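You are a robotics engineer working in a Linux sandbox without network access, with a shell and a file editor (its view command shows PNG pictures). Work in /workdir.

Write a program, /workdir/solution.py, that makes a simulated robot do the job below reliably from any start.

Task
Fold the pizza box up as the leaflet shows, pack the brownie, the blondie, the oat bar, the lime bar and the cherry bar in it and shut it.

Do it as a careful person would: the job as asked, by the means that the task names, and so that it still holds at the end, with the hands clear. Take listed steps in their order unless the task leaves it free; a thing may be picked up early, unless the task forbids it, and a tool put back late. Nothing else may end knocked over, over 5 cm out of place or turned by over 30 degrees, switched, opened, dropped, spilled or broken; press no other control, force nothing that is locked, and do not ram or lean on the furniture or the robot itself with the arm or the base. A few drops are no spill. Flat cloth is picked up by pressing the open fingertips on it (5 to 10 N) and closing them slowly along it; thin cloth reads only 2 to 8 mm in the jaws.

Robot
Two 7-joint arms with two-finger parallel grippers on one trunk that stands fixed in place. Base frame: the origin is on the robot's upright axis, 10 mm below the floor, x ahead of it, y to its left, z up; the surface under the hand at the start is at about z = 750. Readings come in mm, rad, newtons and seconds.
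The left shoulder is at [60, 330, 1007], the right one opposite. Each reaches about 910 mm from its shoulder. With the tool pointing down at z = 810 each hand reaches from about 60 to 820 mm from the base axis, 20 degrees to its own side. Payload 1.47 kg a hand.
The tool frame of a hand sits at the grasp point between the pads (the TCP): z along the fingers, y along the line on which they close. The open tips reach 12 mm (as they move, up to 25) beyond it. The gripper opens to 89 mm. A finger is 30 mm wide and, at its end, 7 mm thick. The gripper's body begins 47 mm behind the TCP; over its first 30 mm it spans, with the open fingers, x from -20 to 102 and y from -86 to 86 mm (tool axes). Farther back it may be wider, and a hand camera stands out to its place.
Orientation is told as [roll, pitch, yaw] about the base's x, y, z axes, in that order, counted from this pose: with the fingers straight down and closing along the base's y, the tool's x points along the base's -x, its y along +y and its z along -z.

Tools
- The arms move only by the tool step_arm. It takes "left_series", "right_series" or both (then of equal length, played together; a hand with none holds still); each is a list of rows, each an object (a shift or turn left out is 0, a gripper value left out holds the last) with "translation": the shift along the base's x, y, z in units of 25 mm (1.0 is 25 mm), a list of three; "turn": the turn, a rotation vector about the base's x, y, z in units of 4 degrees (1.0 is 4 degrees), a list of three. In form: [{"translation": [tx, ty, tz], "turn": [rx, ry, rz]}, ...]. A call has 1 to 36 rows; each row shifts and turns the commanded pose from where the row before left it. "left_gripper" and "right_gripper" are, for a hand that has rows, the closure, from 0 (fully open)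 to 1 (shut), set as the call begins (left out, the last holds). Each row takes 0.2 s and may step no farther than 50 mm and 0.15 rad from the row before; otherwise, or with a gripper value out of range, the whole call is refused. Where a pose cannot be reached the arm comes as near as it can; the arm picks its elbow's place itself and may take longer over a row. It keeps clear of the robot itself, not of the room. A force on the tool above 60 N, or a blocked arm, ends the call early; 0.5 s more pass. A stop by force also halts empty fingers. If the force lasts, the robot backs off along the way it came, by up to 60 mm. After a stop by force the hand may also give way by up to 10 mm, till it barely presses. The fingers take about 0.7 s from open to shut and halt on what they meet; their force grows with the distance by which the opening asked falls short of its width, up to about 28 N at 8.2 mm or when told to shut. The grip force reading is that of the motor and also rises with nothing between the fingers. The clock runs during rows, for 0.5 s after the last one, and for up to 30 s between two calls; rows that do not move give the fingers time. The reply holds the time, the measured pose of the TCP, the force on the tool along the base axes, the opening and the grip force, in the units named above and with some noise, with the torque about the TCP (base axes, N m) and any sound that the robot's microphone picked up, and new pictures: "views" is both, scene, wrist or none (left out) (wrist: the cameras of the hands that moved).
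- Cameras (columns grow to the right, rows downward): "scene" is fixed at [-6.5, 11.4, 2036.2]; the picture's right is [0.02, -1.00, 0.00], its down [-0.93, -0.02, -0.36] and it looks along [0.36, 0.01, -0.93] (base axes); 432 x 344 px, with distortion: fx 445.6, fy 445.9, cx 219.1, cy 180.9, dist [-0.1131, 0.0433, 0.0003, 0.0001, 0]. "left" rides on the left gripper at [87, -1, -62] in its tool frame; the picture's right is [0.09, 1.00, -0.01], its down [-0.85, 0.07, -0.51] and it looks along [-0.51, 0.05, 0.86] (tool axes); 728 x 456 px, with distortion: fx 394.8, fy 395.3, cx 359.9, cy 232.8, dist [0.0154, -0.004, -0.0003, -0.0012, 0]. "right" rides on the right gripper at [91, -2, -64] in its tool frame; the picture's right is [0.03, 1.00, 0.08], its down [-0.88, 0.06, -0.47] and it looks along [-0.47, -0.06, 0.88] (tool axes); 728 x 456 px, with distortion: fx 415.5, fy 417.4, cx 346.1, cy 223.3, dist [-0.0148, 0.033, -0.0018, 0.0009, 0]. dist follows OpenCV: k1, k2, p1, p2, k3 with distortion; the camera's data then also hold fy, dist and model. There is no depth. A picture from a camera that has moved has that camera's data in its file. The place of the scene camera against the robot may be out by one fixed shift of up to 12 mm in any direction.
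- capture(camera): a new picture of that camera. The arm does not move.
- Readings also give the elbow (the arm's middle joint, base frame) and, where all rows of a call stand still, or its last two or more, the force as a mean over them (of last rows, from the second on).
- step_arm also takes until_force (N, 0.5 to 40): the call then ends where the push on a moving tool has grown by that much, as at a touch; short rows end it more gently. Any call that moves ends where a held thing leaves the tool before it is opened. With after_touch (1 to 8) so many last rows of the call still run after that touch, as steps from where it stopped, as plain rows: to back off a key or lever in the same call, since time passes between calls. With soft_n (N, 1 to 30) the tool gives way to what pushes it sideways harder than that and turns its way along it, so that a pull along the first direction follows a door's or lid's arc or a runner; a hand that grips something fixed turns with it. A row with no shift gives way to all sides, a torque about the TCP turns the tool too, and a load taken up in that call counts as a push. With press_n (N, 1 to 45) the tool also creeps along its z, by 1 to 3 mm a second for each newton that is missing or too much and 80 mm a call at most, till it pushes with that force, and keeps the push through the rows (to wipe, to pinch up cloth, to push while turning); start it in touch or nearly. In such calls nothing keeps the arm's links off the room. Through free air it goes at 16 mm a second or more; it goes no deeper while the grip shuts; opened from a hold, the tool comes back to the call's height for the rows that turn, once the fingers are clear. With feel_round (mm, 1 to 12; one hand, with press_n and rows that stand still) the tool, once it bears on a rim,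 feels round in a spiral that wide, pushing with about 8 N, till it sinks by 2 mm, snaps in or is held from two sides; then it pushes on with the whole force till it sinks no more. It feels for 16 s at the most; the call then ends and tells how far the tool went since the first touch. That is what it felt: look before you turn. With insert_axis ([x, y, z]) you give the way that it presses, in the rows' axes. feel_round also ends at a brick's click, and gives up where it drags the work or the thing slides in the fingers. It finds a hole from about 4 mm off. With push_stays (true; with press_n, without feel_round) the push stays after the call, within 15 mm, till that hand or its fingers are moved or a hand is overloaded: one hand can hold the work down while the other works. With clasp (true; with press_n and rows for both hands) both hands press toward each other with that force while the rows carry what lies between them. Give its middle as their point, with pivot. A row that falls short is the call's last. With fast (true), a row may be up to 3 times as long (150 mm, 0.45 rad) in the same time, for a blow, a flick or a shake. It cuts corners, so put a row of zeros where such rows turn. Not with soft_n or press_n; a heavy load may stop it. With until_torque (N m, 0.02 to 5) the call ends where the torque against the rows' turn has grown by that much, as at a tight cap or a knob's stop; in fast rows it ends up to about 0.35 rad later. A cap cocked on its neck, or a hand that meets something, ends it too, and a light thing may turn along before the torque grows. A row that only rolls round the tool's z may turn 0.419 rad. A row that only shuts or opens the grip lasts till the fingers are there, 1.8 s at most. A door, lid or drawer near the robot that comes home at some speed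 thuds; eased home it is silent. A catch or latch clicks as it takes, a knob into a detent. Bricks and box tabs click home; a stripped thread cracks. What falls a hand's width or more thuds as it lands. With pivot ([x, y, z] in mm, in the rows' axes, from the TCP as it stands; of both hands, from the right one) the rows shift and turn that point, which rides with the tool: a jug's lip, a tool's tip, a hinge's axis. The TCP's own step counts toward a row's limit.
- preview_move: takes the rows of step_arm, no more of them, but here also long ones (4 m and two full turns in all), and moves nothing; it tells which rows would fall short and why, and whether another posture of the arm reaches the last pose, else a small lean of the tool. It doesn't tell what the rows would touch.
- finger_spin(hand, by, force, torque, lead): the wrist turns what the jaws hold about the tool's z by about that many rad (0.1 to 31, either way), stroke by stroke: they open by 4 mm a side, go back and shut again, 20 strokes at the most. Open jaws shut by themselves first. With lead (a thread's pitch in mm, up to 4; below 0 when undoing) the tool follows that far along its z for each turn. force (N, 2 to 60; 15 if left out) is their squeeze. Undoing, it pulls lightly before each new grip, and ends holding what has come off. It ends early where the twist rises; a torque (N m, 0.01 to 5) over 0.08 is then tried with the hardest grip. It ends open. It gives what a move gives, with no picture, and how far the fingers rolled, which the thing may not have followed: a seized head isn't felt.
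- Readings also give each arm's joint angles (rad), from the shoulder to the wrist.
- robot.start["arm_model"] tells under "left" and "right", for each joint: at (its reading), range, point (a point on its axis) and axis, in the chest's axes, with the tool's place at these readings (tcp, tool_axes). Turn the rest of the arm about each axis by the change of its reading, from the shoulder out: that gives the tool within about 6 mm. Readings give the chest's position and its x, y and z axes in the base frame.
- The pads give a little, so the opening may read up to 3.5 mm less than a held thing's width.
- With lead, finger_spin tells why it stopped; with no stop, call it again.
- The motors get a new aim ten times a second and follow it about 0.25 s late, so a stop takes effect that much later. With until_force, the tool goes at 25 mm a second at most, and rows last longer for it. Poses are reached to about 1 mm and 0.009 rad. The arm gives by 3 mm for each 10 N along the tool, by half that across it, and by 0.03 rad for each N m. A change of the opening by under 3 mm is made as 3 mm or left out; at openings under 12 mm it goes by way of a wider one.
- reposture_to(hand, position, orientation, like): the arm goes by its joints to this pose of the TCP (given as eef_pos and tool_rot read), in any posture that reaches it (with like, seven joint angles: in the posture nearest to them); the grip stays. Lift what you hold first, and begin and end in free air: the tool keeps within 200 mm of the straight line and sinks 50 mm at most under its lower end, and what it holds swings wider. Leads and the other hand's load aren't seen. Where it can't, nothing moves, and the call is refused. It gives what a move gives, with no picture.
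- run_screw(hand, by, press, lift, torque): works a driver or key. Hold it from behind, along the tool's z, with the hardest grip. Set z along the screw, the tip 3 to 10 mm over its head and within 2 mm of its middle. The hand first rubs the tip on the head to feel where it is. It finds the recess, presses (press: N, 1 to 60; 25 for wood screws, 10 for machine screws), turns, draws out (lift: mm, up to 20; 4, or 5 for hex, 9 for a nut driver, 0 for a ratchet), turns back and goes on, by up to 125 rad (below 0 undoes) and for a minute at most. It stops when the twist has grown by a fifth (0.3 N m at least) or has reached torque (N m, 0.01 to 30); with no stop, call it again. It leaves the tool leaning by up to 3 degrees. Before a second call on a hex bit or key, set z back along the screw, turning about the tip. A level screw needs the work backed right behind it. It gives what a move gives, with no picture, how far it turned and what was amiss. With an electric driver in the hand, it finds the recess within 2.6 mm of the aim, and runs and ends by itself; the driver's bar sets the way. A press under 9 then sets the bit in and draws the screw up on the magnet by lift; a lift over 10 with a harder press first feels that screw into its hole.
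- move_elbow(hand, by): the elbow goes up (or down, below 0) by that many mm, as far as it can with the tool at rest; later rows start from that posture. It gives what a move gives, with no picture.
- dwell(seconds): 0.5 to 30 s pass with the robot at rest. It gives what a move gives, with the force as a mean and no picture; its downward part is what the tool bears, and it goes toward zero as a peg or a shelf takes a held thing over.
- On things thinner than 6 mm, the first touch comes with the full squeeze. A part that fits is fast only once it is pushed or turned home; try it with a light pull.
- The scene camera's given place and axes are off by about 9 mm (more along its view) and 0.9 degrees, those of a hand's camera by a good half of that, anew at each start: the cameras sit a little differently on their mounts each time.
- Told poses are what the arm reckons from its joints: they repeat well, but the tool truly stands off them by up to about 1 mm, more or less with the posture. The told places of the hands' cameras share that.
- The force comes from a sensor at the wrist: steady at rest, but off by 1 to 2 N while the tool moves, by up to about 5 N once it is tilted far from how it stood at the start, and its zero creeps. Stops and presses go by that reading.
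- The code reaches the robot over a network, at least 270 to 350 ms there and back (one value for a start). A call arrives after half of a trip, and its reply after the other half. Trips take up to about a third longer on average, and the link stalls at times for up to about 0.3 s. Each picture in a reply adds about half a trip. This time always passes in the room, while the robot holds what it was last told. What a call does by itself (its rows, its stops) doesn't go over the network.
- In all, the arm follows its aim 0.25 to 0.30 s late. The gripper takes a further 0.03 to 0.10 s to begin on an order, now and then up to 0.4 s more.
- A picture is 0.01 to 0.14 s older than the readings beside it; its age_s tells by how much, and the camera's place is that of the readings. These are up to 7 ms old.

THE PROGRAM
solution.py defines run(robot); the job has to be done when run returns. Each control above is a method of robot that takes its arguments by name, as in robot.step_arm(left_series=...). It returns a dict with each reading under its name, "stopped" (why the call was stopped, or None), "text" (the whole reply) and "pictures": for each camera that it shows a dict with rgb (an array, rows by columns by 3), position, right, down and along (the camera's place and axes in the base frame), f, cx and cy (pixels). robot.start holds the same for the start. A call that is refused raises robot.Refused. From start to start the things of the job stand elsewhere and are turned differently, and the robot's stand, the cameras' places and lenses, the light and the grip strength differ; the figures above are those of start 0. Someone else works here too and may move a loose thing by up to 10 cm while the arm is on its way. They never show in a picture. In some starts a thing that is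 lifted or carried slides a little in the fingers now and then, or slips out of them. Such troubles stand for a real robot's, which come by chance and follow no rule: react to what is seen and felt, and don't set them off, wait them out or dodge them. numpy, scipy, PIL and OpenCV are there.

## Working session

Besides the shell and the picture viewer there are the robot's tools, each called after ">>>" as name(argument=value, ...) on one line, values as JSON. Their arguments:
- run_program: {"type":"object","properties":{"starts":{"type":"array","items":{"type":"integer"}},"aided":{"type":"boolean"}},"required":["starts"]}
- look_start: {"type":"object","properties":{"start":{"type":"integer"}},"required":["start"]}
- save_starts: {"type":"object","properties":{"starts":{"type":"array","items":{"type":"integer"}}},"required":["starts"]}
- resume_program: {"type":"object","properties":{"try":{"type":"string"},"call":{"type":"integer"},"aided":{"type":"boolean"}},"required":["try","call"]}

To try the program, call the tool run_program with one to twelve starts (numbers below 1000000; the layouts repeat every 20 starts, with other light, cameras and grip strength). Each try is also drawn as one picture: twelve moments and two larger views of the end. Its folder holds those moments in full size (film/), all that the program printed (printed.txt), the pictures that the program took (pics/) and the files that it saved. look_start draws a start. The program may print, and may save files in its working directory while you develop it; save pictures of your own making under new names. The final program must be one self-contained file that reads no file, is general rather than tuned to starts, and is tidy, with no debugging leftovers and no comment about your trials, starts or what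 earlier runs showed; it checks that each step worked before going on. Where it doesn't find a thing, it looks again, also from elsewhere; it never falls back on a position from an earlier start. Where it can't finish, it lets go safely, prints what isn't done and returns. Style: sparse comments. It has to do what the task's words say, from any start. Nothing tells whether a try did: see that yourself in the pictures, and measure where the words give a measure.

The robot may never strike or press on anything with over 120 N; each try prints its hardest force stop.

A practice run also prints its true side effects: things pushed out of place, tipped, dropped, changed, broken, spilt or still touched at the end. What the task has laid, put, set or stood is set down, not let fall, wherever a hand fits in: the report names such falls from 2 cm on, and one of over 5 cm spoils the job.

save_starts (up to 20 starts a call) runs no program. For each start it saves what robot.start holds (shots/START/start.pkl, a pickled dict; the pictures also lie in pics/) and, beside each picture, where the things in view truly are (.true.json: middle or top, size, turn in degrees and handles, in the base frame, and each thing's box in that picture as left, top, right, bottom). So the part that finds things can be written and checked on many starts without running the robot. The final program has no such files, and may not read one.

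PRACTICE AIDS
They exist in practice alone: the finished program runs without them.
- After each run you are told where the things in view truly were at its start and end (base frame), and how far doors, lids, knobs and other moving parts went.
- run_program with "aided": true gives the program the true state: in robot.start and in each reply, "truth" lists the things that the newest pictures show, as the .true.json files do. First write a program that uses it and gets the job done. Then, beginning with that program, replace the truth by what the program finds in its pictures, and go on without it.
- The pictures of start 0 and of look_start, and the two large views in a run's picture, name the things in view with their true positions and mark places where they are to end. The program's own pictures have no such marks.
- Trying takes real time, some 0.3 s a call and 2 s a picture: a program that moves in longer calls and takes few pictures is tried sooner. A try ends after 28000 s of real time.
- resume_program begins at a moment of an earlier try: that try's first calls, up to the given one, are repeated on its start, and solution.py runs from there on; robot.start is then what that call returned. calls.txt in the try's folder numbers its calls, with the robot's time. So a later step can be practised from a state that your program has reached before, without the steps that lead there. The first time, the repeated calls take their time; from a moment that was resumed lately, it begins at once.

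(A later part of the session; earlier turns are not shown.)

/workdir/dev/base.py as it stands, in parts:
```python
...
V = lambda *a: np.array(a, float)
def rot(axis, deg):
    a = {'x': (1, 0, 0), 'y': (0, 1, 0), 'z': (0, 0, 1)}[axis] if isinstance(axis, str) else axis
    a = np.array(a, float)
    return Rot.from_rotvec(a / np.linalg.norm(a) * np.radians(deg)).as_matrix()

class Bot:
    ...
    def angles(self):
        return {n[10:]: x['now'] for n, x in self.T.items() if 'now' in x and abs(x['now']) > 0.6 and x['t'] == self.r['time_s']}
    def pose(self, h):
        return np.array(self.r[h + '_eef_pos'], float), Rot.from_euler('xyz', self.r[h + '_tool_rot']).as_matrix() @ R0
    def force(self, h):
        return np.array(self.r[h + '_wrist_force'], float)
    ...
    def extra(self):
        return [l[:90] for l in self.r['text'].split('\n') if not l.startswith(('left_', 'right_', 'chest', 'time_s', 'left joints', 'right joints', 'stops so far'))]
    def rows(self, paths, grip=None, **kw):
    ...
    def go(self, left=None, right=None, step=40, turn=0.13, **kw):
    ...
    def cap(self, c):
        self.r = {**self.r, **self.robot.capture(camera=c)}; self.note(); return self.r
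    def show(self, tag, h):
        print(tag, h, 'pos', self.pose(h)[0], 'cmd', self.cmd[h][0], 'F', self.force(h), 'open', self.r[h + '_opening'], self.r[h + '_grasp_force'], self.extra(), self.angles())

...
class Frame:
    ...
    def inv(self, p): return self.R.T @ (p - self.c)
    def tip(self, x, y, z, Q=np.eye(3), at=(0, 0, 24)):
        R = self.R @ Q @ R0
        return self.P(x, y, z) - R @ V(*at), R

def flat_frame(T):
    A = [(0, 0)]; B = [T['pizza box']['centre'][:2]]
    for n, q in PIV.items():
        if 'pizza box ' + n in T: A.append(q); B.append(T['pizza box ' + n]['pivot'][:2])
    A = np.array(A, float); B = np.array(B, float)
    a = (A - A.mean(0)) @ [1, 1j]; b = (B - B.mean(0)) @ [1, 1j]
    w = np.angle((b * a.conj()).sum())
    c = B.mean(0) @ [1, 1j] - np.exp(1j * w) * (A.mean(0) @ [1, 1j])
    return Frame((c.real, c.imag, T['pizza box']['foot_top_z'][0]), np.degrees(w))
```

>>> resume_program(try="005_start6", call=9, aided=true)

```text
start 6: the program ran to its end; ended at 65 s after 21 calls; force stops 0; side effects: bake box is still touched; picture: runs/008_start6/film.png
truly, at the start (base frame, mm): pizza box middle [460.0, -27.0, 734.0], turned 0.0 degrees; brownie middle [668.0, -16.0, 755.0], turned -3.0 degrees; pizza box inside top [460.0, -25.0, 736.0], turned 0.0 degrees; blondie middle [692.0, -168.0, 755.0], turned 16.0 degrees; oat bar middle [666.0, 146.0, 755.0], turned 142.0 degrees; lime bar middle [681.0, 62.0, 756.0], turned 172.0 degrees; cherry bar middle [694.0, -77.0, 756.0], turned 20.0 degrees; pizza box right lid wing middle [563.0, 202.0, 734.0], turned to 0.0 degrees (shut 90.0, open 0.0); pizza box lid middle [462.0, 199.0, 734.0], turned to 0.0 degrees (shut 90.0, open 0.0); pizza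 box right back ear middle [572.0, 87.0, 734.0], turned to 0.0 degrees (shut 90.0, open 0.0); pizza box back wall middle [461.0, 89.0, 734.0], turned to -0.0 degrees (shut 90.0, open 0.0); pizza box lid flap middle [463.0, 305.0, 734.0], turned to 0.0 degrees (shut 90.0, open 0.0); pizza box left lid wing middle [362.0, 203.0, 734.0], turned to 0.0 degrees (shut 90.0, open 0.0); pizza box inner wall middle [459.0, -197.0, 734.0], turned to 0.0 degrees (shut 90.0, open 0.0); pizza box left back ear middle [351.0, 89.0, 734.0], turned to 0.0 degrees (shut 90.0, open 0.0); pizza box wall top middle [459.0, -170.0, 734.0], turned to -0.0 degrees (shut 90.0, open 0.0)
truly, at the end (base frame, mm): pizza box middle [461.0, -27.0, 734.0], turned -1.0 degrees; brownie middle [668.0, -16.0, 755.0], turned -3.0 degrees; pizza box inside top [461.0, -26.0, 736.0], turned -1.0 degrees; blondie middle [692.0, -168.0, 755.0], turned 16.0 degrees; oat bar middle [666.0, 146.0, 755.0], turned 142.0 degrees; lime bar middle [681.0, 62.0, 756.0], turned 172.0 degrees; cherry bar middle [694.0, -77.0, 756.0], turned 20.0 degrees; pizza box back wall middle [462.0, 88.0, 734.0], turned to 0.0 degrees (shut 90.0, open 0.0); pizza box left side middle [350.0, -26.0, 734.0], turned to 0.0 degrees (shut 90.0, open 0.0); pizza box left front ear middle [349.0, -144.0, 734.0], turned to 0.0 degrees (shut 90.0, open 0.0); pizza box right back ear middle [572.0, 87.0, 734.0], turned to 0.0 degrees (shut 90.0, open 0.0); pizza box right side middle [571.0, -29.0, 734.0], turned to 0.0 degrees (shut 90.0, open 0.0); pizza box left back ear middle [352.0, 89.0, 734.0], turned to 0.0 degrees (shut 90.0, open 0.0); pizza box front wall middle [459.0, -143.0, 734.0], turned to -0.0 degrees (shut 90.0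, open 0.0); pizza box wall top middle [459.0, -171.0, 734.0], turned to -0.0 degrees (shut 90.0, open 0.0); pizza box lid middle [463.0, 199.0, 734.0], turned to -0.0 degrees (shut 90.0, open 0.0)
truly, parts that move: pizza box right lid wing turns from 90 (shut) to 0 (open) degrees: 0 at the start, 0 to 0 on the way, -0 at the end; pizza box lid turns from 90 (shut) to 0 (open) degrees: 0 at the start, 0 to 0 on the way, -0 at the end; pizza box right back ear turns from 90 (shut) to 0 (open) degrees: 0 at the start, 0 to 0 on the way, 0 at the end; pizza box back wall turns from 90 (shut) to 0 (open) degrees: -0 at the start, -0 to -0 on the way, 0 at the end; pizza box lid flap turns from 90 (shut) to 0 (open) degrees: 0 at the start, 0 to 0 on the way, 0 at the end; pizza box left lid wing turns from 90 (shut) to 0 (open) degrees: 0 at the start, 0 to 0 on the way, 0 at the end; pizza box inner wall turns from 90 (shut) to 0 (open) degrees: 0 at the start, 0 to 0 on the way, 0 at the end; pizza box left back ear turns from 90 (shut) to 0 (open) degrees: 0 at the start, 0 to 0 on the way, 0 at the end
[0.394, -0.524, -0.042, 2.724, -0.061, 0.873, 1.976] [-32.0, -371.0, 1286.9]
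[-43.44  -0.   -15.27]
table [-141.35  -45.78    0.28] [-141.35  -45.78    0.28] [ 0.  -0.1  0. ] {} ['stopped in row 8 (right hand): the force on the tool changed by as much as was asked; the ']
edge [-135.83  -44.53    0.19] [-135.83  -44.53    0.19] [ 0.  -0.2 -0.2] {} ['stopped in row 8 (right hand): the force on the tool changed by as much as was asked; the ']
in [-131.83  -45.      1.78] [-131.14  -44.79    2.54] [ 0.7 -0.4  1.9] {} []
up [-131.82  -45.      2.78] [-132.14  -45.      2.54] [ 0.2 -0.1  0.9] {} []
up [-131.78  -45.      3.78] [-131.62  -44.8     3.89] [ 0.4  0.  -0.1] {} []
up [-131.73  -45.      4.78] [-132.02  -44.7     4.99] [ 0.1 -0.1  0. ] {} []
up [-131.66  -45.      5.78] [-130.82  -45.19    6.19] [ 0.  -0.2  0.1] {} []
up [-131.57  -45.      6.78] [-131.22  -45.39    6.19] [-0.1 -0.2  0.1] {} []
up [-131.45  -45.      7.78] [-131.52  -45.4     7.39] [ 0.1 -0.2 -0.1] {} []
up [-131.16  -45.      9.78] [-130.82  -45.09    9.59] [0.4 0.  0.1] {} []
up [-130.78  -45.     11.78] [-130.33  -44.59   11.79] [ 0.1 -0.1  0. ] {} []
up [-129.78  -45.     15.78] [-129.42  -45.48   15.49] [0.1 0.  0.1] {} []
up [-128.45  -45.     19.78] [-128.72  -44.97   19.69] [-0.1 -0.2 -0.1] {} []
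up [-125.83  -45.     25.78] [-125.92  -44.95   25.09] [ 0.1  0.1 -0.1] {} []
released [-150.  -45.   26.] [-149.59  -45.65   25.51] [0.1 0.1 0.1] {} []
```

```bash
cd /workdir && cat dev/base.py > solution.py; cat >> solution.py <<'EOF'

def run(robot):
    b = Bot(robot)
    F = Frame((460.1, -26.9, 733.1), -0.475)
    np.set_printoptions(precision=2)
    Q = rot('y', -4) @ rot('z', -270)
    at = V(0, 44.4, 12.2)
    def log(tag):
        p, R = b.pose('right'); pc, Rc = b.cmd['right']
        print(tag, F.inv(pc + Rc @ at), F.inv(p + R @ at), b.force('right'), b.r['right_opening'], b.angles(), b.extra())
    z0 = 0.28; xe = -135.8
    for d in (2, 4, 6):
        b.rows({'right': [F.tip(xe + d, -45, z0, Q, at)] * 2}); log('in')
    for z in (1, 2, 3, 4, 5, 6, 8, 10, 14, 18, 24):
        b.rows({'right': [F.tip(xe + d + z * z / 96, -45, z0 + z, Q, at)] * 1}, views='wrist'); log('up')
    b.go(right=F.tip(-150, -45, 26, Q, at), views='wrist'); log('released')
EOF
cat runs/008_start6/calls.txt | tr '\n' ';'
```

```text
1 4.6 s step_arm;2 9.2 s step_arm;3 12.2 s step_arm;4 14.6 s step_arm;5 16.6 s step_arm;6 18.5 s step_arm;7 21.2 s step_arm;8 22.3 s step_arm;9 25.1 s step_arm;10 26.2 s step_arm;11 28.6 s step_arm;12 33.4 s step_arm;13 38.1 s step_arm;14 40.2 s step_arm;15 42.6 s step_arm;16 43.7 s step_arm;17 46.1 s step_arm;18 47.6 s step_arm;19 48.9 s step_arm;20 50.4 s step_arm;21 51.8 s step_arm;22 53.5 s step_arm;23 54.9 s step_arm;24 56.4 s step_arm;25 57.8 s step_arm;26 59.2 s step_arm;27 60.7 s step_arm;28 62.1 s step_arm;29 63.5 s step_arm;30 64.8 s step_arm;
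```

>>> resume_program(try="008_start6", call=17, aided=true)

```text
start 6: the program ran to its end; ended at 65 s after 15 calls; force stops 0; side effects: bake box is still touched; picture: runs/009_start6/film.png
truly, at the start (base frame, mm): pizza box middle [460.0, -27.0, 734.0], turned 0.0 degrees; brownie middle [668.0, -16.0, 755.0], turned -3.0 degrees; pizza box inside top [460.0, -25.0, 736.0], turned 0.0 degrees; blondie middle [692.0, -168.0, 755.0], turned 16.0 degrees; oat bar middle [666.0, 146.0, 755.0], turned 142.0 degrees; lime bar middle [681.0, 62.0, 756.0], turned 172.0 degrees; cherry bar middle [694.0, -77.0, 756.0], turned 20.0 degrees; pizza box right lid wing middle [563.0, 202.0, 734.0], turned to 0.0 degrees (shut 90.0, open 0.0); pizza box lid middle [462.0, 199.0, 734.0], turned to 0.0 degrees (shut 90.0, open 0.0); pizza box right back ear middle [572.0, 87.0, 734.0], turned to 0.0 degrees (shut 90.0, open 0.0); pizza box back wall middle [461.0, 89.0, 734.0], turned to -0.0 degrees (shut 90.0, open 0.0); pizza box lid flap middle [463.0, 305.0, 734.0], turned to 0.0 degrees (shut 90.0, open 0.0); pizza box left lid wing middle [362.0, 203.0, 734.0], turned to 0.0 degrees (shut 90.0, open 0.0); pizza box inner wall middle [459.0, -197.0, 734.0], turned to 0.0 degrees (shut 90.0, open 0.0); pizza box left back ear middle [351.0, 89.0, 734.0], turned to 0.0 degrees (shut 90.0, open 0.0); pizza box wall top middle [459.0, -170.0, 734.0], turned to -0.0 degrees (shut 90.0, open 0.0)
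truly, at the end (base frame, mm): pizza box middle [462.0, -28.0, 734.0], turned 0.0 degrees; brownie middle [668.0, -16.0, 755.0], turned -3.0 degrees; pizza box inside top [462.0, -26.0, 736.0], turned 0.0 degrees; blondie middle [692.0, -168.0, 755.0], turned 16.0 degrees; oat bar middle [666.0, 146.0, 755.0], turned 142.0 degrees; lime bar middle [681.0, 62.0, 756.0], turned 172.0 degrees; cherry bar middle [694.0, -77.0, 756.0], turned 20.0 degrees; pizza box back wall middle [462.0, 88.0, 734.0], turned to 0.0 degrees (shut 90.0, open 0.0); pizza box left side middle [351.0, -27.0, 734.0], turned to 0.9 degrees (shut 90.0, open 0.0); pizza box left front ear middle [350.0, -144.0, 734.0], turned to -0.0 degrees (shut 90.0, open 0.0); pizza box right back ear middle [573.0, 87.0, 734.0], turned to 0.0 degrees (shut 90.0, open 0.0); pizza box right side middle [572.0, -28.0, 734.0], turned to 0.0 degrees (shut 90.0, open 0.0); pizza box left back ear middle [352.0, 88.0, 734.0], turned to 0.0 degrees (shut 90.0, open 0.0); pizza box front wall middle [461.0, -143.0, 734.0], turned to -0.0 degrees (shut 90.0, open 0.0); pizza box wall top middle [461.0, -171.0, 734.0], turned to -0.0 degrees (shut 90.0, open 0.0); pizza box lid middle [463.0, 199.0, 734.0], turned to -0.0 degrees (shut 90.0, open 0.0)
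truly, parts that move: pizza box right lid wing turns from 90 (shut) to 0 (open) degrees: 0 at the start, 0 to 0 on the way, -0 at the end; pizza box lid turns from 90 (shut) to 0 (open) degrees: 0 at the start, 0 to 0 on the way, -0 at the end; pizza box right back ear turns from 90 (shut) to 0 (open) degrees: 0 at the start, 0 to 0 on the way, 0 at the end; pizza box back wall turns from 90 (shut) to 0 (open) degrees: -0 at the start, -0 to -0 on the way, 0 at the end; pizza box lid flap turns from 90 (shut) to 0 (open) degrees: 0 at the start, 0 to 0 on the way, 0 at the end; pizza box left lid wing turns from 90 (shut) to 0 (open) degrees: 0 at the start, 0 to 0 on the way, 0 at the end; pizza box inner wall turns from 90 (shut) to 0 (open) degrees: 0 at the start, 0 to 0 on the way, 0 at the end; pizza box left back ear turns from 90 (shut) to 0 (open) degrees: 0 at the start, 0 to 0 on the way, 0 at the end
in [-133.8   -45.      0.28] [-133.92  -44.82    0.29] [0.  0.1 0.1] 88.8 {} []
in [-131.8   -45.      0.28] [-133.57  -44.94    0.12] [-3.4  0.3  1.2] 88.8 {} []
in [-129.8   -45.      0.28] [-133.16  -44.88    0.19] [-7.1  0.8  2.1] 88.8 {} []
up [-129.79  -45.      1.28] [-133.06  -44.98    0.29] [-6.6  0.8  0.6] 88.8 {} []
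up [-129.76  -45.      2.28] [-132.8   -44.82    0.71] [-4.6  0.3 -0.2] 88.8 {'left side': 1.0} []
up [-129.71  -45.      3.28] [-132.6   -45.32    1.71] [-4.4  0.3 -0.6] 88.8 {'left side': 1.9} []
up [-129.63  -45.      4.28] [-132.5   -45.32    2.81] [-3.8  0.6 -1.1] 88.8 {'left side': 3.2} []
up [-129.54  -45.      5.28] [-132.29  -45.72    3.31] [-3.8  0.4 -1.1] 88.8 {'left side': 3.5} []
up [-129.43  -45.      6.28] [-128.82  -45.07    6.49] [ 0.1 -0.2  0.1] 88.8 {'left side': 0.9} []
up [-129.13  -45.      8.28] [-128.43  -44.67    7.99] [ 0.3 -0.1  0.2] 88.8 {'left side': 0.9} []
up [-128.76  -45.     10.28] [-129.12  -44.78   10.49] [ 0.2 -0.2  0. ] 88.8 {'left side': 0.9} []
up [-127.76  -45.     14.28] [-127.22  -45.06   14.19] [ 0.1 -0.2  0.1] 88.8 {'left side': 0.9} []
up [-126.43  -45.     18.28] [-126.22  -44.75   17.89] [ 0.2 -0.1  0.2] 88.8 {'left side': 0.9} []
up [-123.8   -45.     24.28] [-123.52  -44.83   24.49] [ 0.1 -0.2  0. ] 88.8 {'left side': 0.9} []
released [-150.  -45.   26.] [-149.59  -45.05   26.01] [0.1 0.1 0.1] 88.8 {'left side': 0.9} []
```

```bash
cd /workdir && cat dev/base.py > solution.py; cat >> solution.py <<'EOF'

def run(robot):
    b = Bot(robot)
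    F = Frame((460.1, -26.9, 733.1), -0.475)
    np.set_printoptions(precision=2)
    at = V(0, 0, 24)
    def log(tag):
        p, R = b.pose('right'); pc, Rc = b.cmd['right']
        print(tag, F.inv(pc + Rc @ at), F.inv(p + R @ at), b.force('right'), b.angles(), b.T.get('pizza box', {}).get('centre'))
    b.go(right=F.tip(-160, -50, 10))
    b.go(right=F.tip(0, -120, 10))
    b.go(right=F.tip(0, -120, -2), step=2); log('down')
    for y in (-124, -128, -134):
        b.go(right=F.tip(0, y, -2), step=2); log('slide')
    b.go(right=F.tip(0, -134, 10))
    p, R = b.cmd['left']
    b.go(left=(p + V(0, 0, 30), R), views='wrist')
    b.go(right=F.tip(0, -134, -2), step=2); log('down')
    for y in (-138, -142, -150):
        b.go(right=F.tip(0, y, -2), step=2, views='wrist'); log('drag')
    b.go(right=F.tip(0, -150, 10))
    b.go(right=F.tip(0, -260, 10))
    b.go(right=F.tip(0, -260, -5), step=2); log('down')
    for y in (-264, -268, -274):
        b.go(right=F.tip(0, y, -5), step=2); log('table')
EOF
```

```text
(no output)
```

>>> resume_program(try="005_start6", call=9, aided=true)

```text
start 6: the program ran to its end; ended at 53 s after 18 calls; force stops 0; side effects: the hand isn't clear of bake box; picture: runs/010_start6/film.png
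truly, at the start (base frame, mm): pizza box middle [460.0, -27.0, 734.0], turned 0.0 degrees; brownie middle [668.0, -16.0, 755.0], turned -3.0 degrees; pizza box inside top [460.0, -25.0, 736.0], turned 0.0 degrees; blondie middle [692.0, -168.0, 755.0], turned 16.0 degrees; oat bar middle [666.0, 146.0, 755.0], turned 142.0 degrees; lime bar middle [681.0, 62.0, 756.0], turned 172.0 degrees; cherry bar middle [694.0, -77.0, 756.0], turned 20.0 degrees; pizza box right lid wing middle [563.0, 202.0, 734.0], turned to 0.0 degrees (shut 90.0, open 0.0); pizza box lid middle [462.0, 199.0, 734.0], turned to 0.0 degrees (shut 90.0, open 0.0); pizza box right back ear middle [572.0, 87.0, 734.0], turned to 0.0 degrees (shut 90.0, open 0.0); pizza box back wall middle [461.0, 89.0, 734.0], turned to -0.0 degrees (shut 90.0, open 0.0); pizza box lid flap middle [463.0, 305.0, 734.0], turned to 0.0 degrees (shut 90.0, open 0.0); pizza box left lid wing middle [362.0, 203.0, 734.0], turned to 0.0 degrees (shut 90.0, open 0.0); pizza box inner wall middle [459.0, -197.0, 734.0], turned to 0.0 degrees (shut 90.0, open 0.0); pizza box left back ear middle [351.0, 89.0, 734.0], turned to 0.0 degrees (shut 90.0, open 0.0); pizza box wall top middle [459.0, -170.0, 734.0], turned to -0.0 degrees (shut 90.0, open 0.0)
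truly, at the end (base frame, mm): pizza box middle [460.0, -27.0, 734.0], turned -1.0 degrees; brownie middle [668.0, -16.0, 755.0], turned -3.0 degrees; pizza box inside top [460.0, -26.0, 736.0], turned -1.0 degrees; blondie middle [692.0, -168.0, 755.0], turned 16.0 degrees; oat bar middle [666.0, 146.0, 755.0], turned 142.0 degrees; lime bar middle [681.0, 62.0, 756.0], turned 172.0 degrees; cherry bar middle [694.0, -77.0, 756.0], turned 20.0 degrees; pizza box back wall middle [462.0, 89.0, 734.0], turned to 0.0 degrees (shut 90.0, open 0.0); pizza box inner wall middle [459.0, -197.0, 734.0], turned to 0.0 degrees (shut 90.0, open 0.0); pizza box left back ear middle [351.0, 89.0, 734.0], turned to 0.0 degrees (shut 90.0, open 0.0); pizza box right back ear middle [572.0, 87.0, 734.0], turned to 0.0 degrees (shut 90.0, open 0.0); pizza box wall top middle [459.0, -170.0, 734.0], turned to 0.0 degrees (shut 90.0, open 0.0); pizza box left side middle [350.0, -26.0, 734.0], turned to 0.1 degrees (shut 90.0, open 0.0); pizza box right side middle [571.0, -28.0, 734.0], turned to 0.0 degrees (shut 90.0, open 0.0); pizza box front wall middle [459.0, -143.0, 734.0], turned to -0.0 degrees (shut 90.0, open 0.0); pizza box lid middle [463.0, 199.0, 734.0], turned to 0.0 degrees (shut 90.0, open 0.0)
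truly, parts that move: pizza box right lid wing turns from 90 (shut) to 0 (open) degrees: 0 at the start, 0 to 0 on the way, 0 at the end; pizza box lid turns from 90 (shut) to 0 (open) degrees: 0 at the start, 0 to 0 on the way, 0 at the end; pizza box right back ear turns from 90 (shut) to 0 (open) degrees: 0 at the start, 0 to 0 on the way, 0 at the end; pizza box back wall turns from 90 (shut) to 0 (open) degrees: -0 at the start, -0 to -0 on the way, 0 at the end; pizza box lid flap turns from 90 (shut) to 0 (open) degrees: 0 at the start, 0 to 0 on the way, 0 at the end; pizza box left lid wing turns from 90 (shut) to 0 (open) degrees: 0 at the start, 0 to 0 on the way, 0 at the end; pizza box inner wall turns from 90 (shut) to 0 (open) degrees: 0 at the start, 0 to 0 on the way, 0 at the end; pizza box left back ear turns from 90 (shut) to 0 (open) degrees: 0 at the start, 0 to 0 on the way, 0 at the end
down [   0. -120.   -2.] [   0.99 -119.66    2.9 ] [-2.9 -2.  12. ] {} [460.0, -27.0, 734.0]
slide [  -0. -124.   -2.] [   1.62 -120.59    2.8 ] [-1.4  2.9 10.5] {} [460.0, -27.0, 734.0]
slide [  -0. -128.   -2.] [   2.66 -125.18    2.8 ] [-0.6  2.5  9.9] {} [460.0, -27.0, 734.0]
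slide [  -0. -134.   -2.] [   2.25 -130.99    2.9 ] [0.7 2.8 9.5] {} [460.0, -27.0, 734.0]
down [  -0. -134.   -2.] [   1.8  -133.16    2.7 ] [-3.3 -1.8 12.3] {} [460.0, -27.0, 734.0]
drag [   0. -138.   -2.] [   2.33 -134.39    2.9 ] [-1.4  2.7 11.3] {} [460.0, -27.0, 734.0]
drag [  -0. -142.   -2.] [   3.21 -137.93    2.8 ] [-0.1  3.2  9.8] {} [460.0, -27.0, 734.0]
drag [   0. -150.   -2.] [   3.48 -146.03    2.6 ] [0.  3.  9.3] {} [460.0, -27.0, 734.0]
down [   0. -260.   -5.] [   1.8  -259.46   -0.2 ] [-4.  -0.9 14.3] {} [460.0, -27.0, 734.0]
table [  -0. -264.   -5.] [   2.66 -261.28    0.1 ] [-1.3  3.6 12.6] {} [460.0, -27.0, 734.0]
table [  -0. -268.   -5.] [   3.59 -265.13    0.1 ] [-0.2  3.8 12. ] {} [460.0, -27.0, 734.0]
table [  -0. -274.   -5.] [   3.84 -270.93   -0.1 ] [-0.6  3.8 12.2] {} [460.0, -27.0, 734.0]
```

```bash
cd /workdir && cat > dev/shots.py <<'EOF'
import json,pickle,numpy as np,cv2
def load(i):
    T={}
    for c in ['scene','left','right']:
        for t in json.load(open(f'/workdir/shots/{i}/pics/000_{c}.true.json'))['things']: T[t['name']]=t
    return pickle.load(open(f'/workdir/shots/{i}/start.pkl','rb')),T
def loadpic(path):
    p=json.load(open(path[:-4]+'.json')); p={k:(np.array(v) if isinstance(v,list) else v) for k,v in p.items()}
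    p['rgb']=cv2.imread(path)[:,:,::-1].copy(); return p
def proj(p,P):
    d=np.asarray(P,float)-p['position']; z=d@p['along']; z=np.where(z>1,z,np.nan)
    x=d@p['right']/z; y=d@p['down']/z
    k1,k2,p1,p2,k3=p['dist']; r=x*x+y*y; s=1+r*(k1+r*(k2+r*k3))
    return np.stack([p['f']*(x*s+2*p1*x*y+p2*(r+2*x*x))+p['cx'],p['fy']*(y*s+p1*(r+2*y*y)+2*p2*x*y)+p['cy']],-1)
def sample(p,P):
    uv=np.nan_to_num(proj(p,P),nan=-99).astype(np.float32)
    return cv2.remap(p['rgb'],uv[...,0],uv[...,1],cv2.INTER_LINEAR)
EOF
python3 - <<'EOF'
import sys; sys.path.insert(0,'/workdir/dev')
from shots import *
ims=[]
for i in range(20):
    d,T=load(i); z=T['pizza box']['foot_top_z'][0]
    s=3.6
    X,Y=np.meshgrid(np.arange(1050,100,-s),np.arange(900,-750,-s),indexing='ij')
    im=sample(d['pictures']['scene'],np.stack([X,Y,X*0+z],-1))[:,:,::-1].copy()
    for x in range(200,1050,200):
        for y in range(-600,900,200): cv2.drawMarker(im,(int((900-y)/s),int((1050-x)/s)),(0,0,255) if (x,y)==(400,0) else (0,255,0),0,5)
    cv2.putText(im,str(i),(5,20),0,0.7,(0,255,255),2); ims.append(im)
cv2.imwrite('/workdir/v/a.png',np.vstack([np.hstack(ims[i:i+4]) for i in range(0,20,4)]))
EOF
```

```text
(no output)
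```

View /workdir/v/a.png

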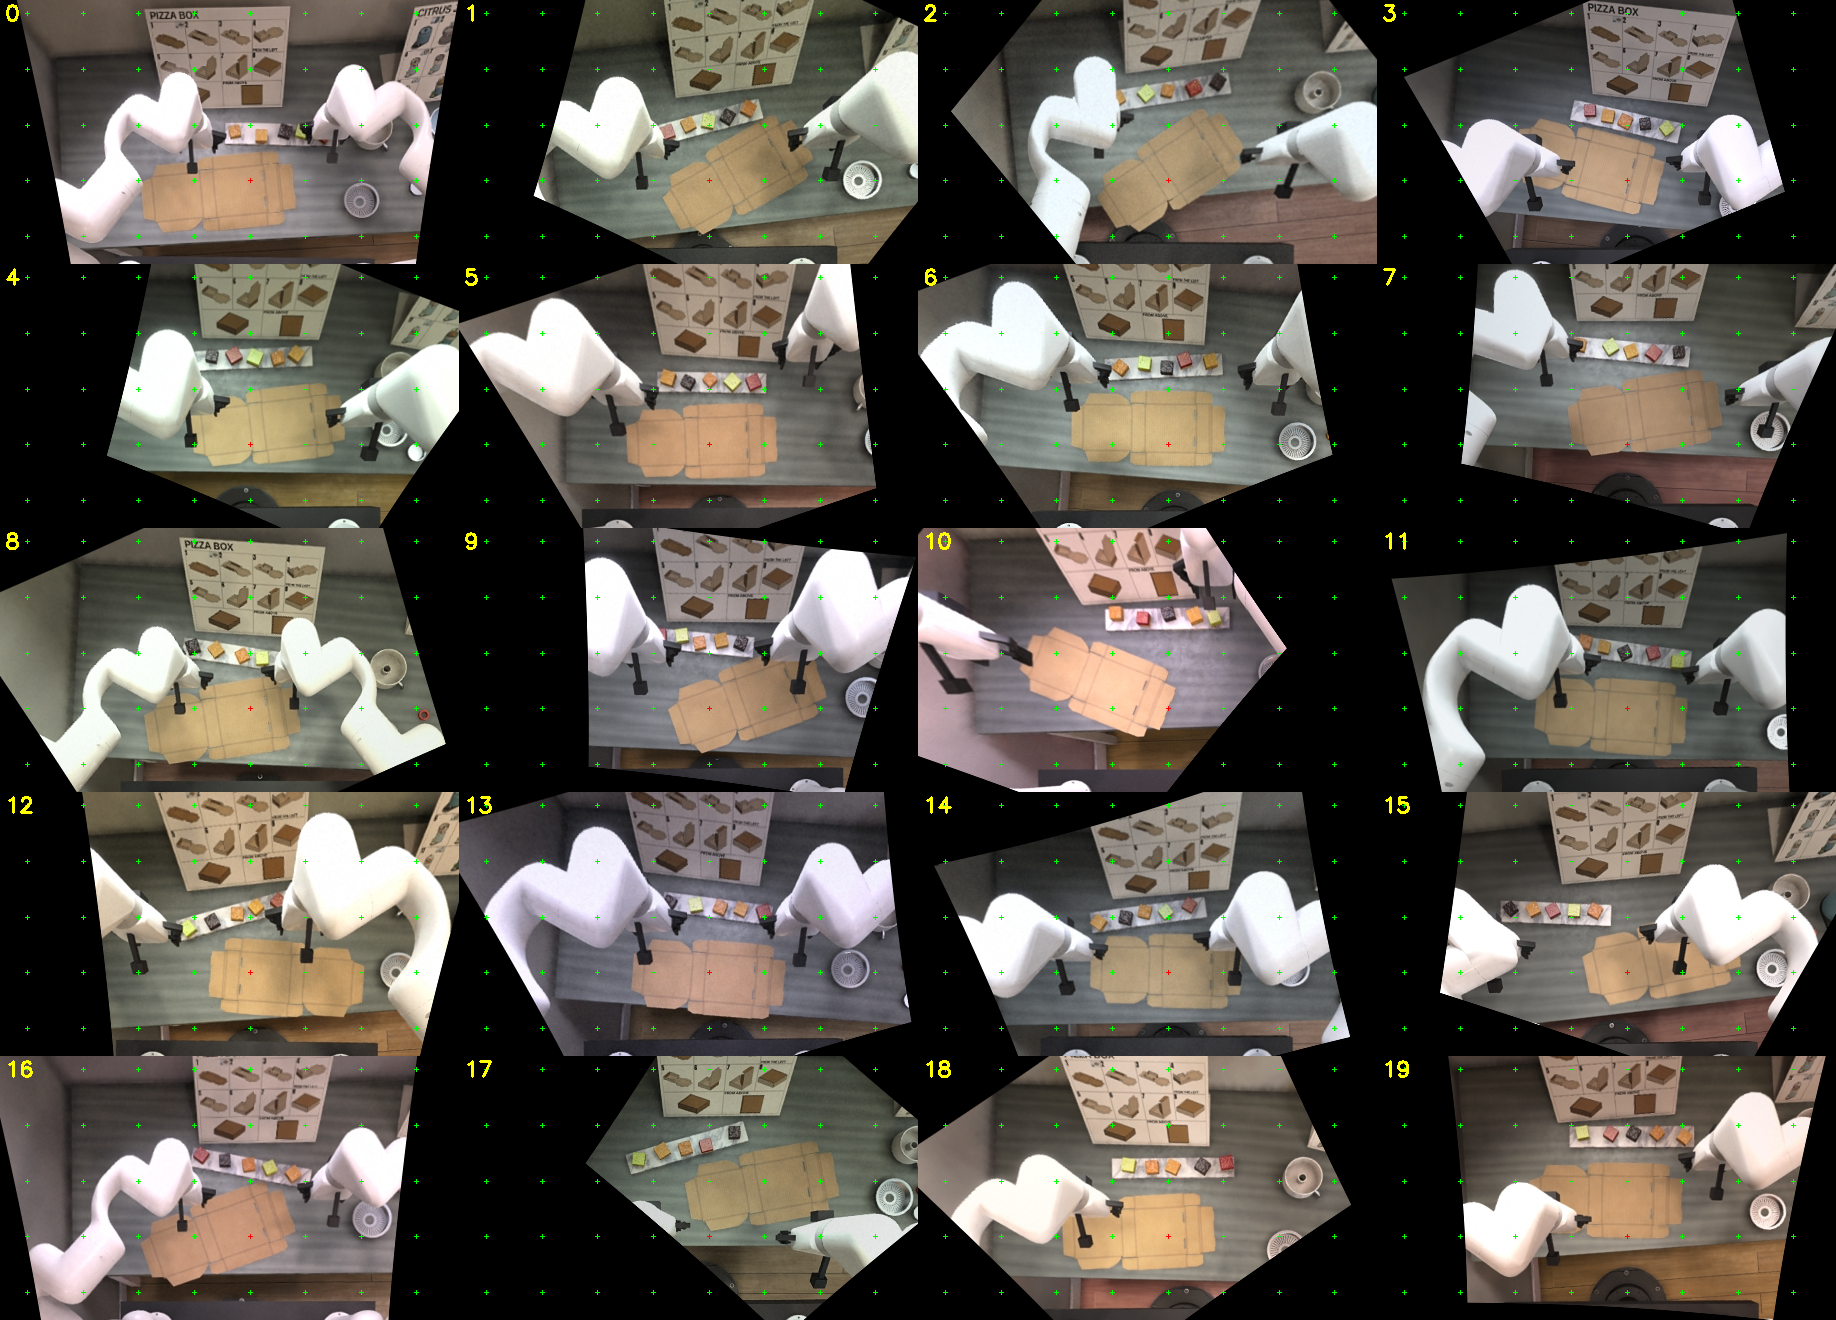

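```bash
cd /workdir && cat dev/base.py > solution.py; cat >> solution.py <<'EOF'

def run(robot):
    b = Bot(robot)
    F = Frame((460.1, -26.9, 733.1), -0.475)
    np.set_printoptions(precision=1)
    at = V(-15, 0, 24)
    I = np.eye(3)
    def log(tag):
        p, R = b.pose('right'); pc, Rc = b.cmd['right']
        print(tag, F.inv(pc + Rc @ at), F.inv(p + R @ at), b.force('right'), b.angles(), b.T.get('pizza box', {}).get('centre'))
    b.rows({'left': [b.cmd['left']] * 8}, press_n=38, insert_axis=[0, 0, -1], push_stays=True); b.show('hold', 'left')
    b.go(right=F.tip(-138, -30, 1, I, at))
    d = 9
    b.rows({'right': [F.tip(-134 + x, -30, 0.2 + max(0, x) * .15, I, at) for x in (-3, -1, 2, 5, d)]}); log('in')
    for zs in ((4, 6, 8), (10, 12), (15, 18), (22, 26), (30, 34)):
        b.rows({'right': [F.tip(-134 + d + max(z - 6, 0) ** 2 / 96, -30, z, I, at) for z in zs]}, views='wrist'); log('up')
    b.go(right=F.tip(-140, -30, 25, I, at), views='wrist'); log('released')
    if b.angles().get('left side', 0) < 8: return
    b.go(right=F.tip(-140, -30, 2, I, at))
    b.rows({'right': [F.tip(-86 + 6 - 48 * np.cos(np.radians(t)), -30, 2 + (t - 25) * .5, I, at) for t in range(25, 75, 5)]})
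    for ang in (70, 90, 110, 130, 150):
        h = 30 if ang < 120 else 25 if ang < 140 else 17
        b.go(right=F.tip(-86 + (h * np.tan(np.radians(ang - 90)) if ang > 90 else -48 * np.cos(np.radians(ang))), -30, h + 1.5, I, at), step=4, views='wrist'); log('pushed %s' % ang)
        b.go(right=F.tip(-132, -30, 15, I, at), step=5, views='wrist'); log('released')
    robot.dwell(seconds=20); b.cap('right'); log('later')
EOF
```

```text
(no output)
```

>>> resume_program(try="005_start6", call=9, aided=true)

```text
start 6: the program ran to its end; ended at 40 s after 9 calls; force stops 0; side effects: bake box is still touched; picture: runs/011_start6/film.png
truly, at the start (base frame, mm): pizza box middle [460.0, -27.0, 734.0], turned 0.0 degrees; brownie middle [668.0, -16.0, 755.0], turned -3.0 degrees; pizza box inside top [460.0, -25.0, 736.0], turned 0.0 degrees; blondie middle [692.0, -168.0, 755.0], turned 16.0 degrees; oat bar middle [666.0, 146.0, 755.0], turned 142.0 degrees; lime bar middle [681.0, 62.0, 756.0], turned 172.0 degrees; cherry bar middle [694.0, -77.0, 756.0], turned 20.0 degrees; pizza box right lid wing middle [563.0, 202.0, 734.0], turned to 0.0 degrees (shut 90.0, open 0.0); pizza box lid middle [462.0, 199.0, 734.0], turned to 0.0 degrees (shut 90.0, open 0.0); pizza box right back ear middle [572.0, 87.0, 734.0], turned to 0.0 degrees (shut 90.0, open 0.0); pizza box back wall middle [461.0, 89.0, 734.0], turned to -0.0 degrees (shut 90.0, open 0.0); pizza box lid flap middle [463.0, 305.0, 734.0], turned to 0.0 degrees (shut 90.0, open 0.0); pizza box left lid wing middle [362.0, 203.0, 734.0], turned to 0.0 degrees (shut 90.0, open 0.0); pizza box inner wall middle [459.0, -197.0, 734.0], turned to 0.0 degrees (shut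 90.0, open 0.0); pizza box left back ear middle [351.0, 89.0, 734.0], turned to 0.0 degrees (shut 90.0, open 0.0); pizza box wall top middle [459.0, -170.0, 734.0], turned to -0.0 degrees (shut 90.0, open 0.0)
truly, at the end (base frame, mm): pizza box middle [462.0, -28.0, 734.0], turned 0.0 degrees; brownie middle [668.0, -16.0, 755.0], turned -3.0 degrees; pizza box inside top [462.0, -26.0, 736.0], turned 0.0 degrees; blondie middle [692.0, -168.0, 755.0], turned 16.0 degrees; oat bar middle [666.0, 146.0, 755.0], turned 142.0 degrees; lime bar middle [681.0, 62.0, 756.0], turned 172.0 degrees; cherry bar middle [694.0, -77.0, 756.0], turned 20.0 degrees; pizza box back wall middle [463.0, 88.0, 734.0], turned to 0.0 degrees (shut 90.0, open 0.0); pizza box left side middle [351.0, -27.0, 734.0], turned to 0.4 degrees (shut 90.0, open 0.0); pizza box left front ear middle [351.0, -144.0, 734.0], turned to -0.0 degrees (shut 90.0, open 0.0); pizza box right back ear middle [573.0, 87.0, 734.0], turned to 0.0 degrees (shut 90.0, open 0.0); pizza box right side middle [573.0, -28.0, 734.0], turned to 0.0 degrees (shut 90.0, open 0.0); pizza box left back ear middle [352.0, 88.0, 734.0], turned to 0.0 degrees (shut 90.0, open 0.0); pizza box lid middle [464.0, 199.0, 734.0], turned to -0.0 degrees (shut 90.0, open 0.0); pizza box front wall middle [461.0, -143.0, 734.0], turned to -0.0 degrees (shut 90.0, open 0.0); pizza box right lid wing middle [564.0, 201.0, 734.0], turned to -0.0 degrees (shut 90.0, open 0.0)
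truly, parts that move: pizza box right lid wing turns from 90 (shut) to 0 (open) degrees: 0 at the start, 0 to 0 on the way, -0 at the end; pizza box lid turns from 90 (shut) to 0 (open) degrees: 0 at the start, 0 to 0 on the way, -0 at the end; pizza box right back ear turns from 90 (shut) to 0 (open) degrees: 0 at the start, 0 to 0 on the way, 0 at the end; pizza box back wall turns from 90 (shut) to 0 (open) degrees: -0 at the start, -0 to -0 on the way, 0 at the end; pizza box lid flap turns from 90 (shut) to 0 (open) degrees: 0 at the start, 0 to 0 on the way, 0 at the end; pizza box left lid wing turns from 90 (shut) to 0 (open) degrees: 0 at the start, 0 to 0 on the way, 0 at the end; pizza box inner wall turns from 90 (shut) to 0 (open) degrees: 0 at the start, 0 to 0 on the way, 0 at the end; pizza box left back ear turns from 90 (shut) to 0 (open) degrees: 0 at the start, 0 to 0 on the way, 0 at the end
hold left pos [465.5  34.3 748.2] cmd [465.5  34.3 748.2] F [-7.4  4.8 38.8] open 91.5 4.1 [] {}
in [-125.   -30.     1.5] [-133.6  -30.1   -0.1] [-13.6  -1.1   3.1] {} [461.0, -27.0, 734.0]
up [-125.  -30.    8.] [-132.3  -30.7    5.3] [-11.3  -0.1  -1.4] {'left side': 6.3} [461.0, -27.0, 734.0]
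up [-124.6  -30.    12. ] [-125.2  -29.6   12.1] [0.1 0.1 0. ] {} [462.0, -28.0, 734.0]
up [-123.5  -30.    18. ] [-123.6  -30.2   17.8] [0.  0.3 0.1] {} [462.0, -28.0, 734.0]
up [-120.8  -30.    26. ] [-120.5  -29.8   25.6] [-0.1  0.2  0. ] {} [462.0, -28.0, 734.0]
up [-116.8  -30.    34. ] [-116.9  -30.5   33.8] [-0.2  0.   0.1] {} [462.0, -28.0, 734.0]
released [-140.  -30.   25.] [-139.3  -30.3   25.1] [ 0.2 -0.2  0.3] {} [462.0, -28.0, 734.0]
```

```bash
cd /workdir && cat dev/base.py > solution.py; cat >> solution.py <<'EOF'

def run(robot):
    b = Bot(robot)
    F = Frame((460.1, -26.9, 733.1), -0.475)
    np.set_printoptions(precision=1)
    at = V(-15, 0, 24)
    I = np.eye(3)
    def log(tag):
        p, R = b.pose('right'); pc, Rc = b.cmd['right']
        print(tag, F.inv(pc + Rc @ at), F.inv(p + R @ at), b.force('right'), b.angles(), b.T.get('pizza box', {}).get('centre'))
    b.go(right=F.tip(-138, -30, 1, I, at))
    b.rows({'right': [F.tip(-134 + x, -30, z, I, at) for x, z in ((-3, .2), (-1, .2), (2, .5), (6, 1), (6, 3), (6, 5.2), (6, 5.2), (4, 4.3), (2, 3.4), (0, 2.5), (-2, 2.5))]}, views='wrist'); log('primed')
    d = 10
    b.rows({'right': [F.tip(-134 + x, -30, -0.3 + max(0, x) * .15, I, at) for x in (-3, -1, 2, 5, d)]}, views='wrist'); log('in')
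    for zs in ((4, 6, 8), (10, 12), (15, 18), (22, 26), (30, 34)):
        b.rows({'right': [F.tip(-134 + d + max(z - 4, 0) ** 2 / 96, -30, z, I, at) for z in zs]}, views='wrist'); log('up')
    b.go(right=F.tip(-140, -30, 25, I, at), views='wrist'); log('released')
    if b.angles().get('left side', 0) < 8: return
    b.go(right=F.tip(-140, -30, 2, I, at))
    b.rows({'right': [F.tip(-86 + 6 - 48 * np.cos(np.radians(t)), -30, 2 + (t - 25) * .5, I, at) for t in range(25, 75, 5)]})
    for ang in (70, 90, 110, 130, 150):
        h = 30 if ang < 120 else 25 if ang < 140 else 17
        b.go(right=F.tip(-86 + (h * np.tan(np.radians(ang - 90)) if ang > 90 else -48 * np.cos(np.radians(ang))), -30, h + 1.5, I, at), step=4, views='wrist'); log('pushed %s' % ang)
        b.go(right=F.tip(-132, -30, 15, I, at), step=5, views='wrist'); log('released')
    robot.dwell(seconds=20); b.cap('right'); log('later')
EOF
```

```text
(no output)
```

>>> resume_program(try="011_start6", call=10, aided=true)

```text
start 6: the program ran to its end; ended at 43 s after 9 calls; force stops 0; side effects: bake box is still touched; picture: runs/012_start6/film.png
truly, at the start (base frame, mm): pizza box middle [460.0, -27.0, 734.0], turned 0.0 degrees; brownie middle [668.0, -16.0, 755.0], turned -3.0 degrees; pizza box inside top [460.0, -25.0, 736.0], turned 0.0 degrees; blondie middle [692.0, -168.0, 755.0], turned 16.0 degrees; oat bar middle [666.0, 146.0, 755.0], turned 142.0 degrees; lime bar middle [681.0, 62.0, 756.0], turned 172.0 degrees; cherry bar middle [694.0, -77.0, 756.0], turned 20.0 degrees; pizza box right lid wing middle [563.0, 202.0, 734.0], turned to 0.0 degrees (shut 90.0, open 0.0); pizza box lid middle [462.0, 199.0, 734.0], turned to 0.0 degrees (shut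 90.0, open 0.0); pizza box right back ear middle [572.0, 87.0, 734.0], turned to 0.0 degrees (shut 90.0, open 0.0); pizza box back wall middle [461.0, 89.0, 734.0], turned to -0.0 degrees (shut 90.0, open 0.0); pizza box lid flap middle [463.0, 305.0, 734.0], turned to 0.0 degrees (shut 90.0, open 0.0); pizza box left lid wing middle [362.0, 203.0, 734.0], turned to 0.0 degrees (shut 90.0, open 0.0); pizza box inner wall middle [459.0, -197.0, 734.0], turned to 0.0 degrees (shut 90.0, open 0.0); pizza box left back ear middle [351.0, 89.0, 734.0], turned to 0.0 degrees (shut 90.0, open 0.0); pizza box wall top middle [459.0, -170.0, 734.0], turned to -0.0 degrees (shut 90.0, open 0.0)
truly, at the end (base frame, mm): pizza box middle [463.0, -28.0, 734.0], turned 0.0 degrees; brownie middle [668.0, -16.0, 755.0], turned -3.0 degrees; pizza box inside top [463.0, -26.0, 736.0], turned 0.0 degrees; blondie middle [692.0, -168.0, 755.0], turned 16.0 degrees; oat bar middle [666.0, 146.0, 755.0], turned 142.0 degrees; lime bar middle [681.0, 62.0, 756.0], turned 172.0 degrees; cherry bar middle [694.0, -77.0, 756.0], turned 20.0 degrees; pizza box back wall middle [463.0, 88.0, 734.0], turned to 0.0 degrees (shut 90.0, open 0.0); pizza box left side middle [352.0, -28.0, 734.0], turned to 0.0 degrees (shut 90.0, open 0.0); pizza box left front ear middle [352.0, -145.0, 734.0], turned to 0.0 degrees (shut 90.0, open 0.0); pizza box right back ear middle [574.0, 87.0, 734.0], turned to 0.0 degrees (shut 90.0, open 0.0); pizza box right side middle [574.0, -28.0, 734.0], turned to 0.0 degrees (shut 90.0, open 0.0); pizza box left back ear middle [353.0, 88.0, 734.0], turned to 0.0 degrees (shut 90.0, open 0.0); pizza box lid middle [463.0, 199.0, 734.0], turned to -0.0 degrees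 (shut 90.0, open 0.0); pizza box front wall middle [463.0, -144.0, 734.0], turned to 0.0 degrees (shut 90.0, open 0.0); pizza box right lid wing middle [564.0, 202.0, 734.0], turned to -0.0 degrees (shut 90.0, open 0.0)
truly, parts that move: pizza box right lid wing turns from 90 (shut) to 0 (open) degrees: 0 at the start, 0 to 0 on the way, -0 at the end; pizza box lid turns from 90 (shut) to 0 (open) degrees: 0 at the start, 0 to 0 on the way, -0 at the end; pizza box right back ear turns from 90 (shut) to 0 (open) degrees: 0 at the start, 0 to 0 on the way, 0 at the end; pizza box back wall turns from 90 (shut) to 0 (open) degrees: -0 at the start, -0 to -0 on the way, 0 at the end; pizza box lid flap turns from 90 (shut) to 0 (open) degrees: 0 at the start, 0 to 0 on the way, 0 at the end; pizza box left lid wing turns from 90 (shut) to 0 (open) degrees: 0 at the start, 0 to 0 on the way, 0 at the end; pizza box inner wall turns from 90 (shut) to 0 (open) degrees: 0 at the start, 0 to 0 on the way, 0 at the end; pizza box left back ear turns from 90 (shut) to 0 (open) degrees: 0 at the start, 0 to 0 on the way, 0 at the end
primed [-136.   -30.     2.5] [-136.   -30.2    2.3] [ 0.   0.1 -0.1] {'left side': 1.3} [461.0, -27.0, 734.0]
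in [-124.   -30.     1.2] [-133.2  -29.7    0.1] [-14.8  -0.5   4.5] {'left side': 1.1} [461.0, -28.0, 734.0]
up [-123.8  -30.     8. ] [-131.7  -30.     5.1] [-12.3  -0.4  -1.1] {'left side': 7.4} [462.0, -28.0, 734.0]
up [-123.3  -30.    12. ] [-130.7  -30.8    8.6] [-11.4   0.2  -1.2] {'left side': 11.3} [463.0, -28.0, 734.0]
up [-122.  -30.   18.] [-121.8  -29.9   17.9] [0.  0.  0.1] {} [463.0, -28.0, 734.0]
up [-119.  -30.   26.] [-118.5  -29.5   26.3] [-0.4  0.   0. ] {} [463.0, -28.0, 734.0]
up [-114.6  -30.    34. ] [-114.4  -29.6   34.2] [-0.1  0.2  0. ] {} [463.0, -28.0, 734.0]
released [-140.  -30.   25.] [-139.5  -30.4   25.3] [0. 0. 0.] {} [463.0, -28.0, 734.0]
```

```bash
cd /workdir && python3 - <<'EOF'
import cv2,numpy as np
def crop(f,x0,y0,x1,y1,s,g=0.45):
    im=cv2.imread(f)[::-1,::-1][y0:y1,x0:x1]
    im=(255*(im/255.)**g).astype(np.uint8)
    return cv2.resize(im,(600,480),interpolation=cv2.INTER_CUBIC)
P='runs/002_start0/pics/'
a=[crop(P+'014_left.png',95,0,245,120,4),crop(P+'017_right.png',480,20,630,140,4),crop(P+'018_left.png',440,240,720,420,4),crop(P+'020_right.png',0,220,260,420,4)]
cv2.imwrite('v/a.png',np.vstack([np.hstack(a[:2]),np.hstack(a[2:])]))
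EOF
```

```text
(no output)
```

View /workdir/v/a.png

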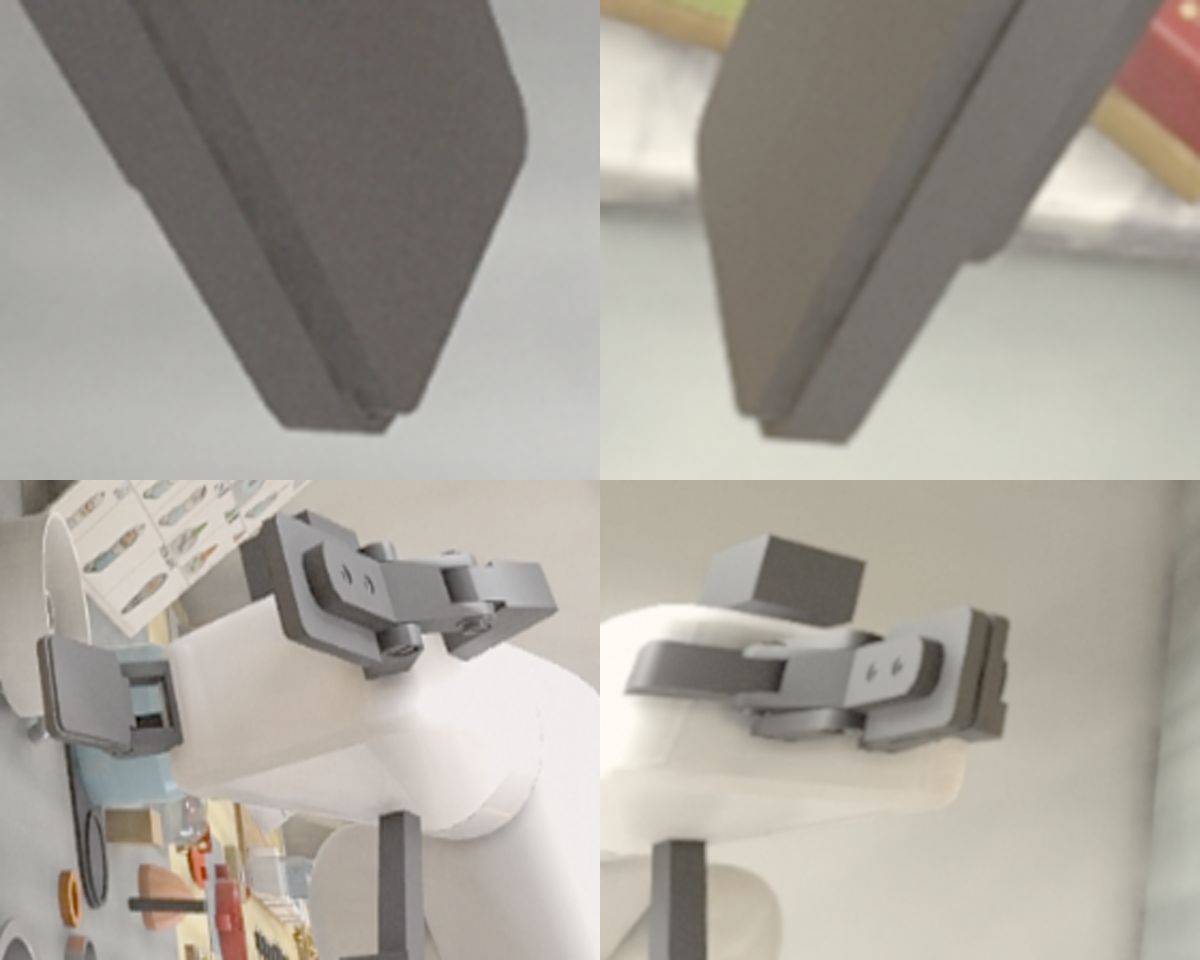

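```bash
cd /workdir && cat dev/base.py > solution.py; cat >> solution.py <<'EOF'

def run(robot):
    b = Bot(robot)
    F = Frame((460.1, -26.9, 733.1), -0.475)
    Q = rot('y', -4) @ rot('z', -270)
    at = V(0, 44.4, 12.2)
    def log(tag):
        p, R = b.pose('right'); pc, Rc = b.cmd['right']
        print(tag, F.inv(pc + Rc @ at), F.inv(p + R @ at), b.force('right'), b.angles(), b.T.get('pizza box', {}).get('centre'), b.extra())
    b.rows({'left': [b.cmd['left']] * 8}, press_n=38, insert_axis=[0, 0, -1], push_stays=True)
    d = 10
    b.rows({'right': [F.tip(-134 + x, -45, 0 + max(0, x) * .15, Q, at) for x in (-1, 2, 5, d)]}, views='wrist'); log('in')
    for zs in ((4, 6, 8), (10, 12, 15), (18, 22, 26), (30, 34)):
        b.rows({'right': [F.tip(-134 + d + max(z - 3, 0) ** 2 / 90, -45, z, Q, at) for z in zs]}, views='wrist'); log('up')
    b.go(right=F.tip(-140, -45, 25, Q, at), views='wrist'); log('released')
EOF
```

```text
(no output)
```

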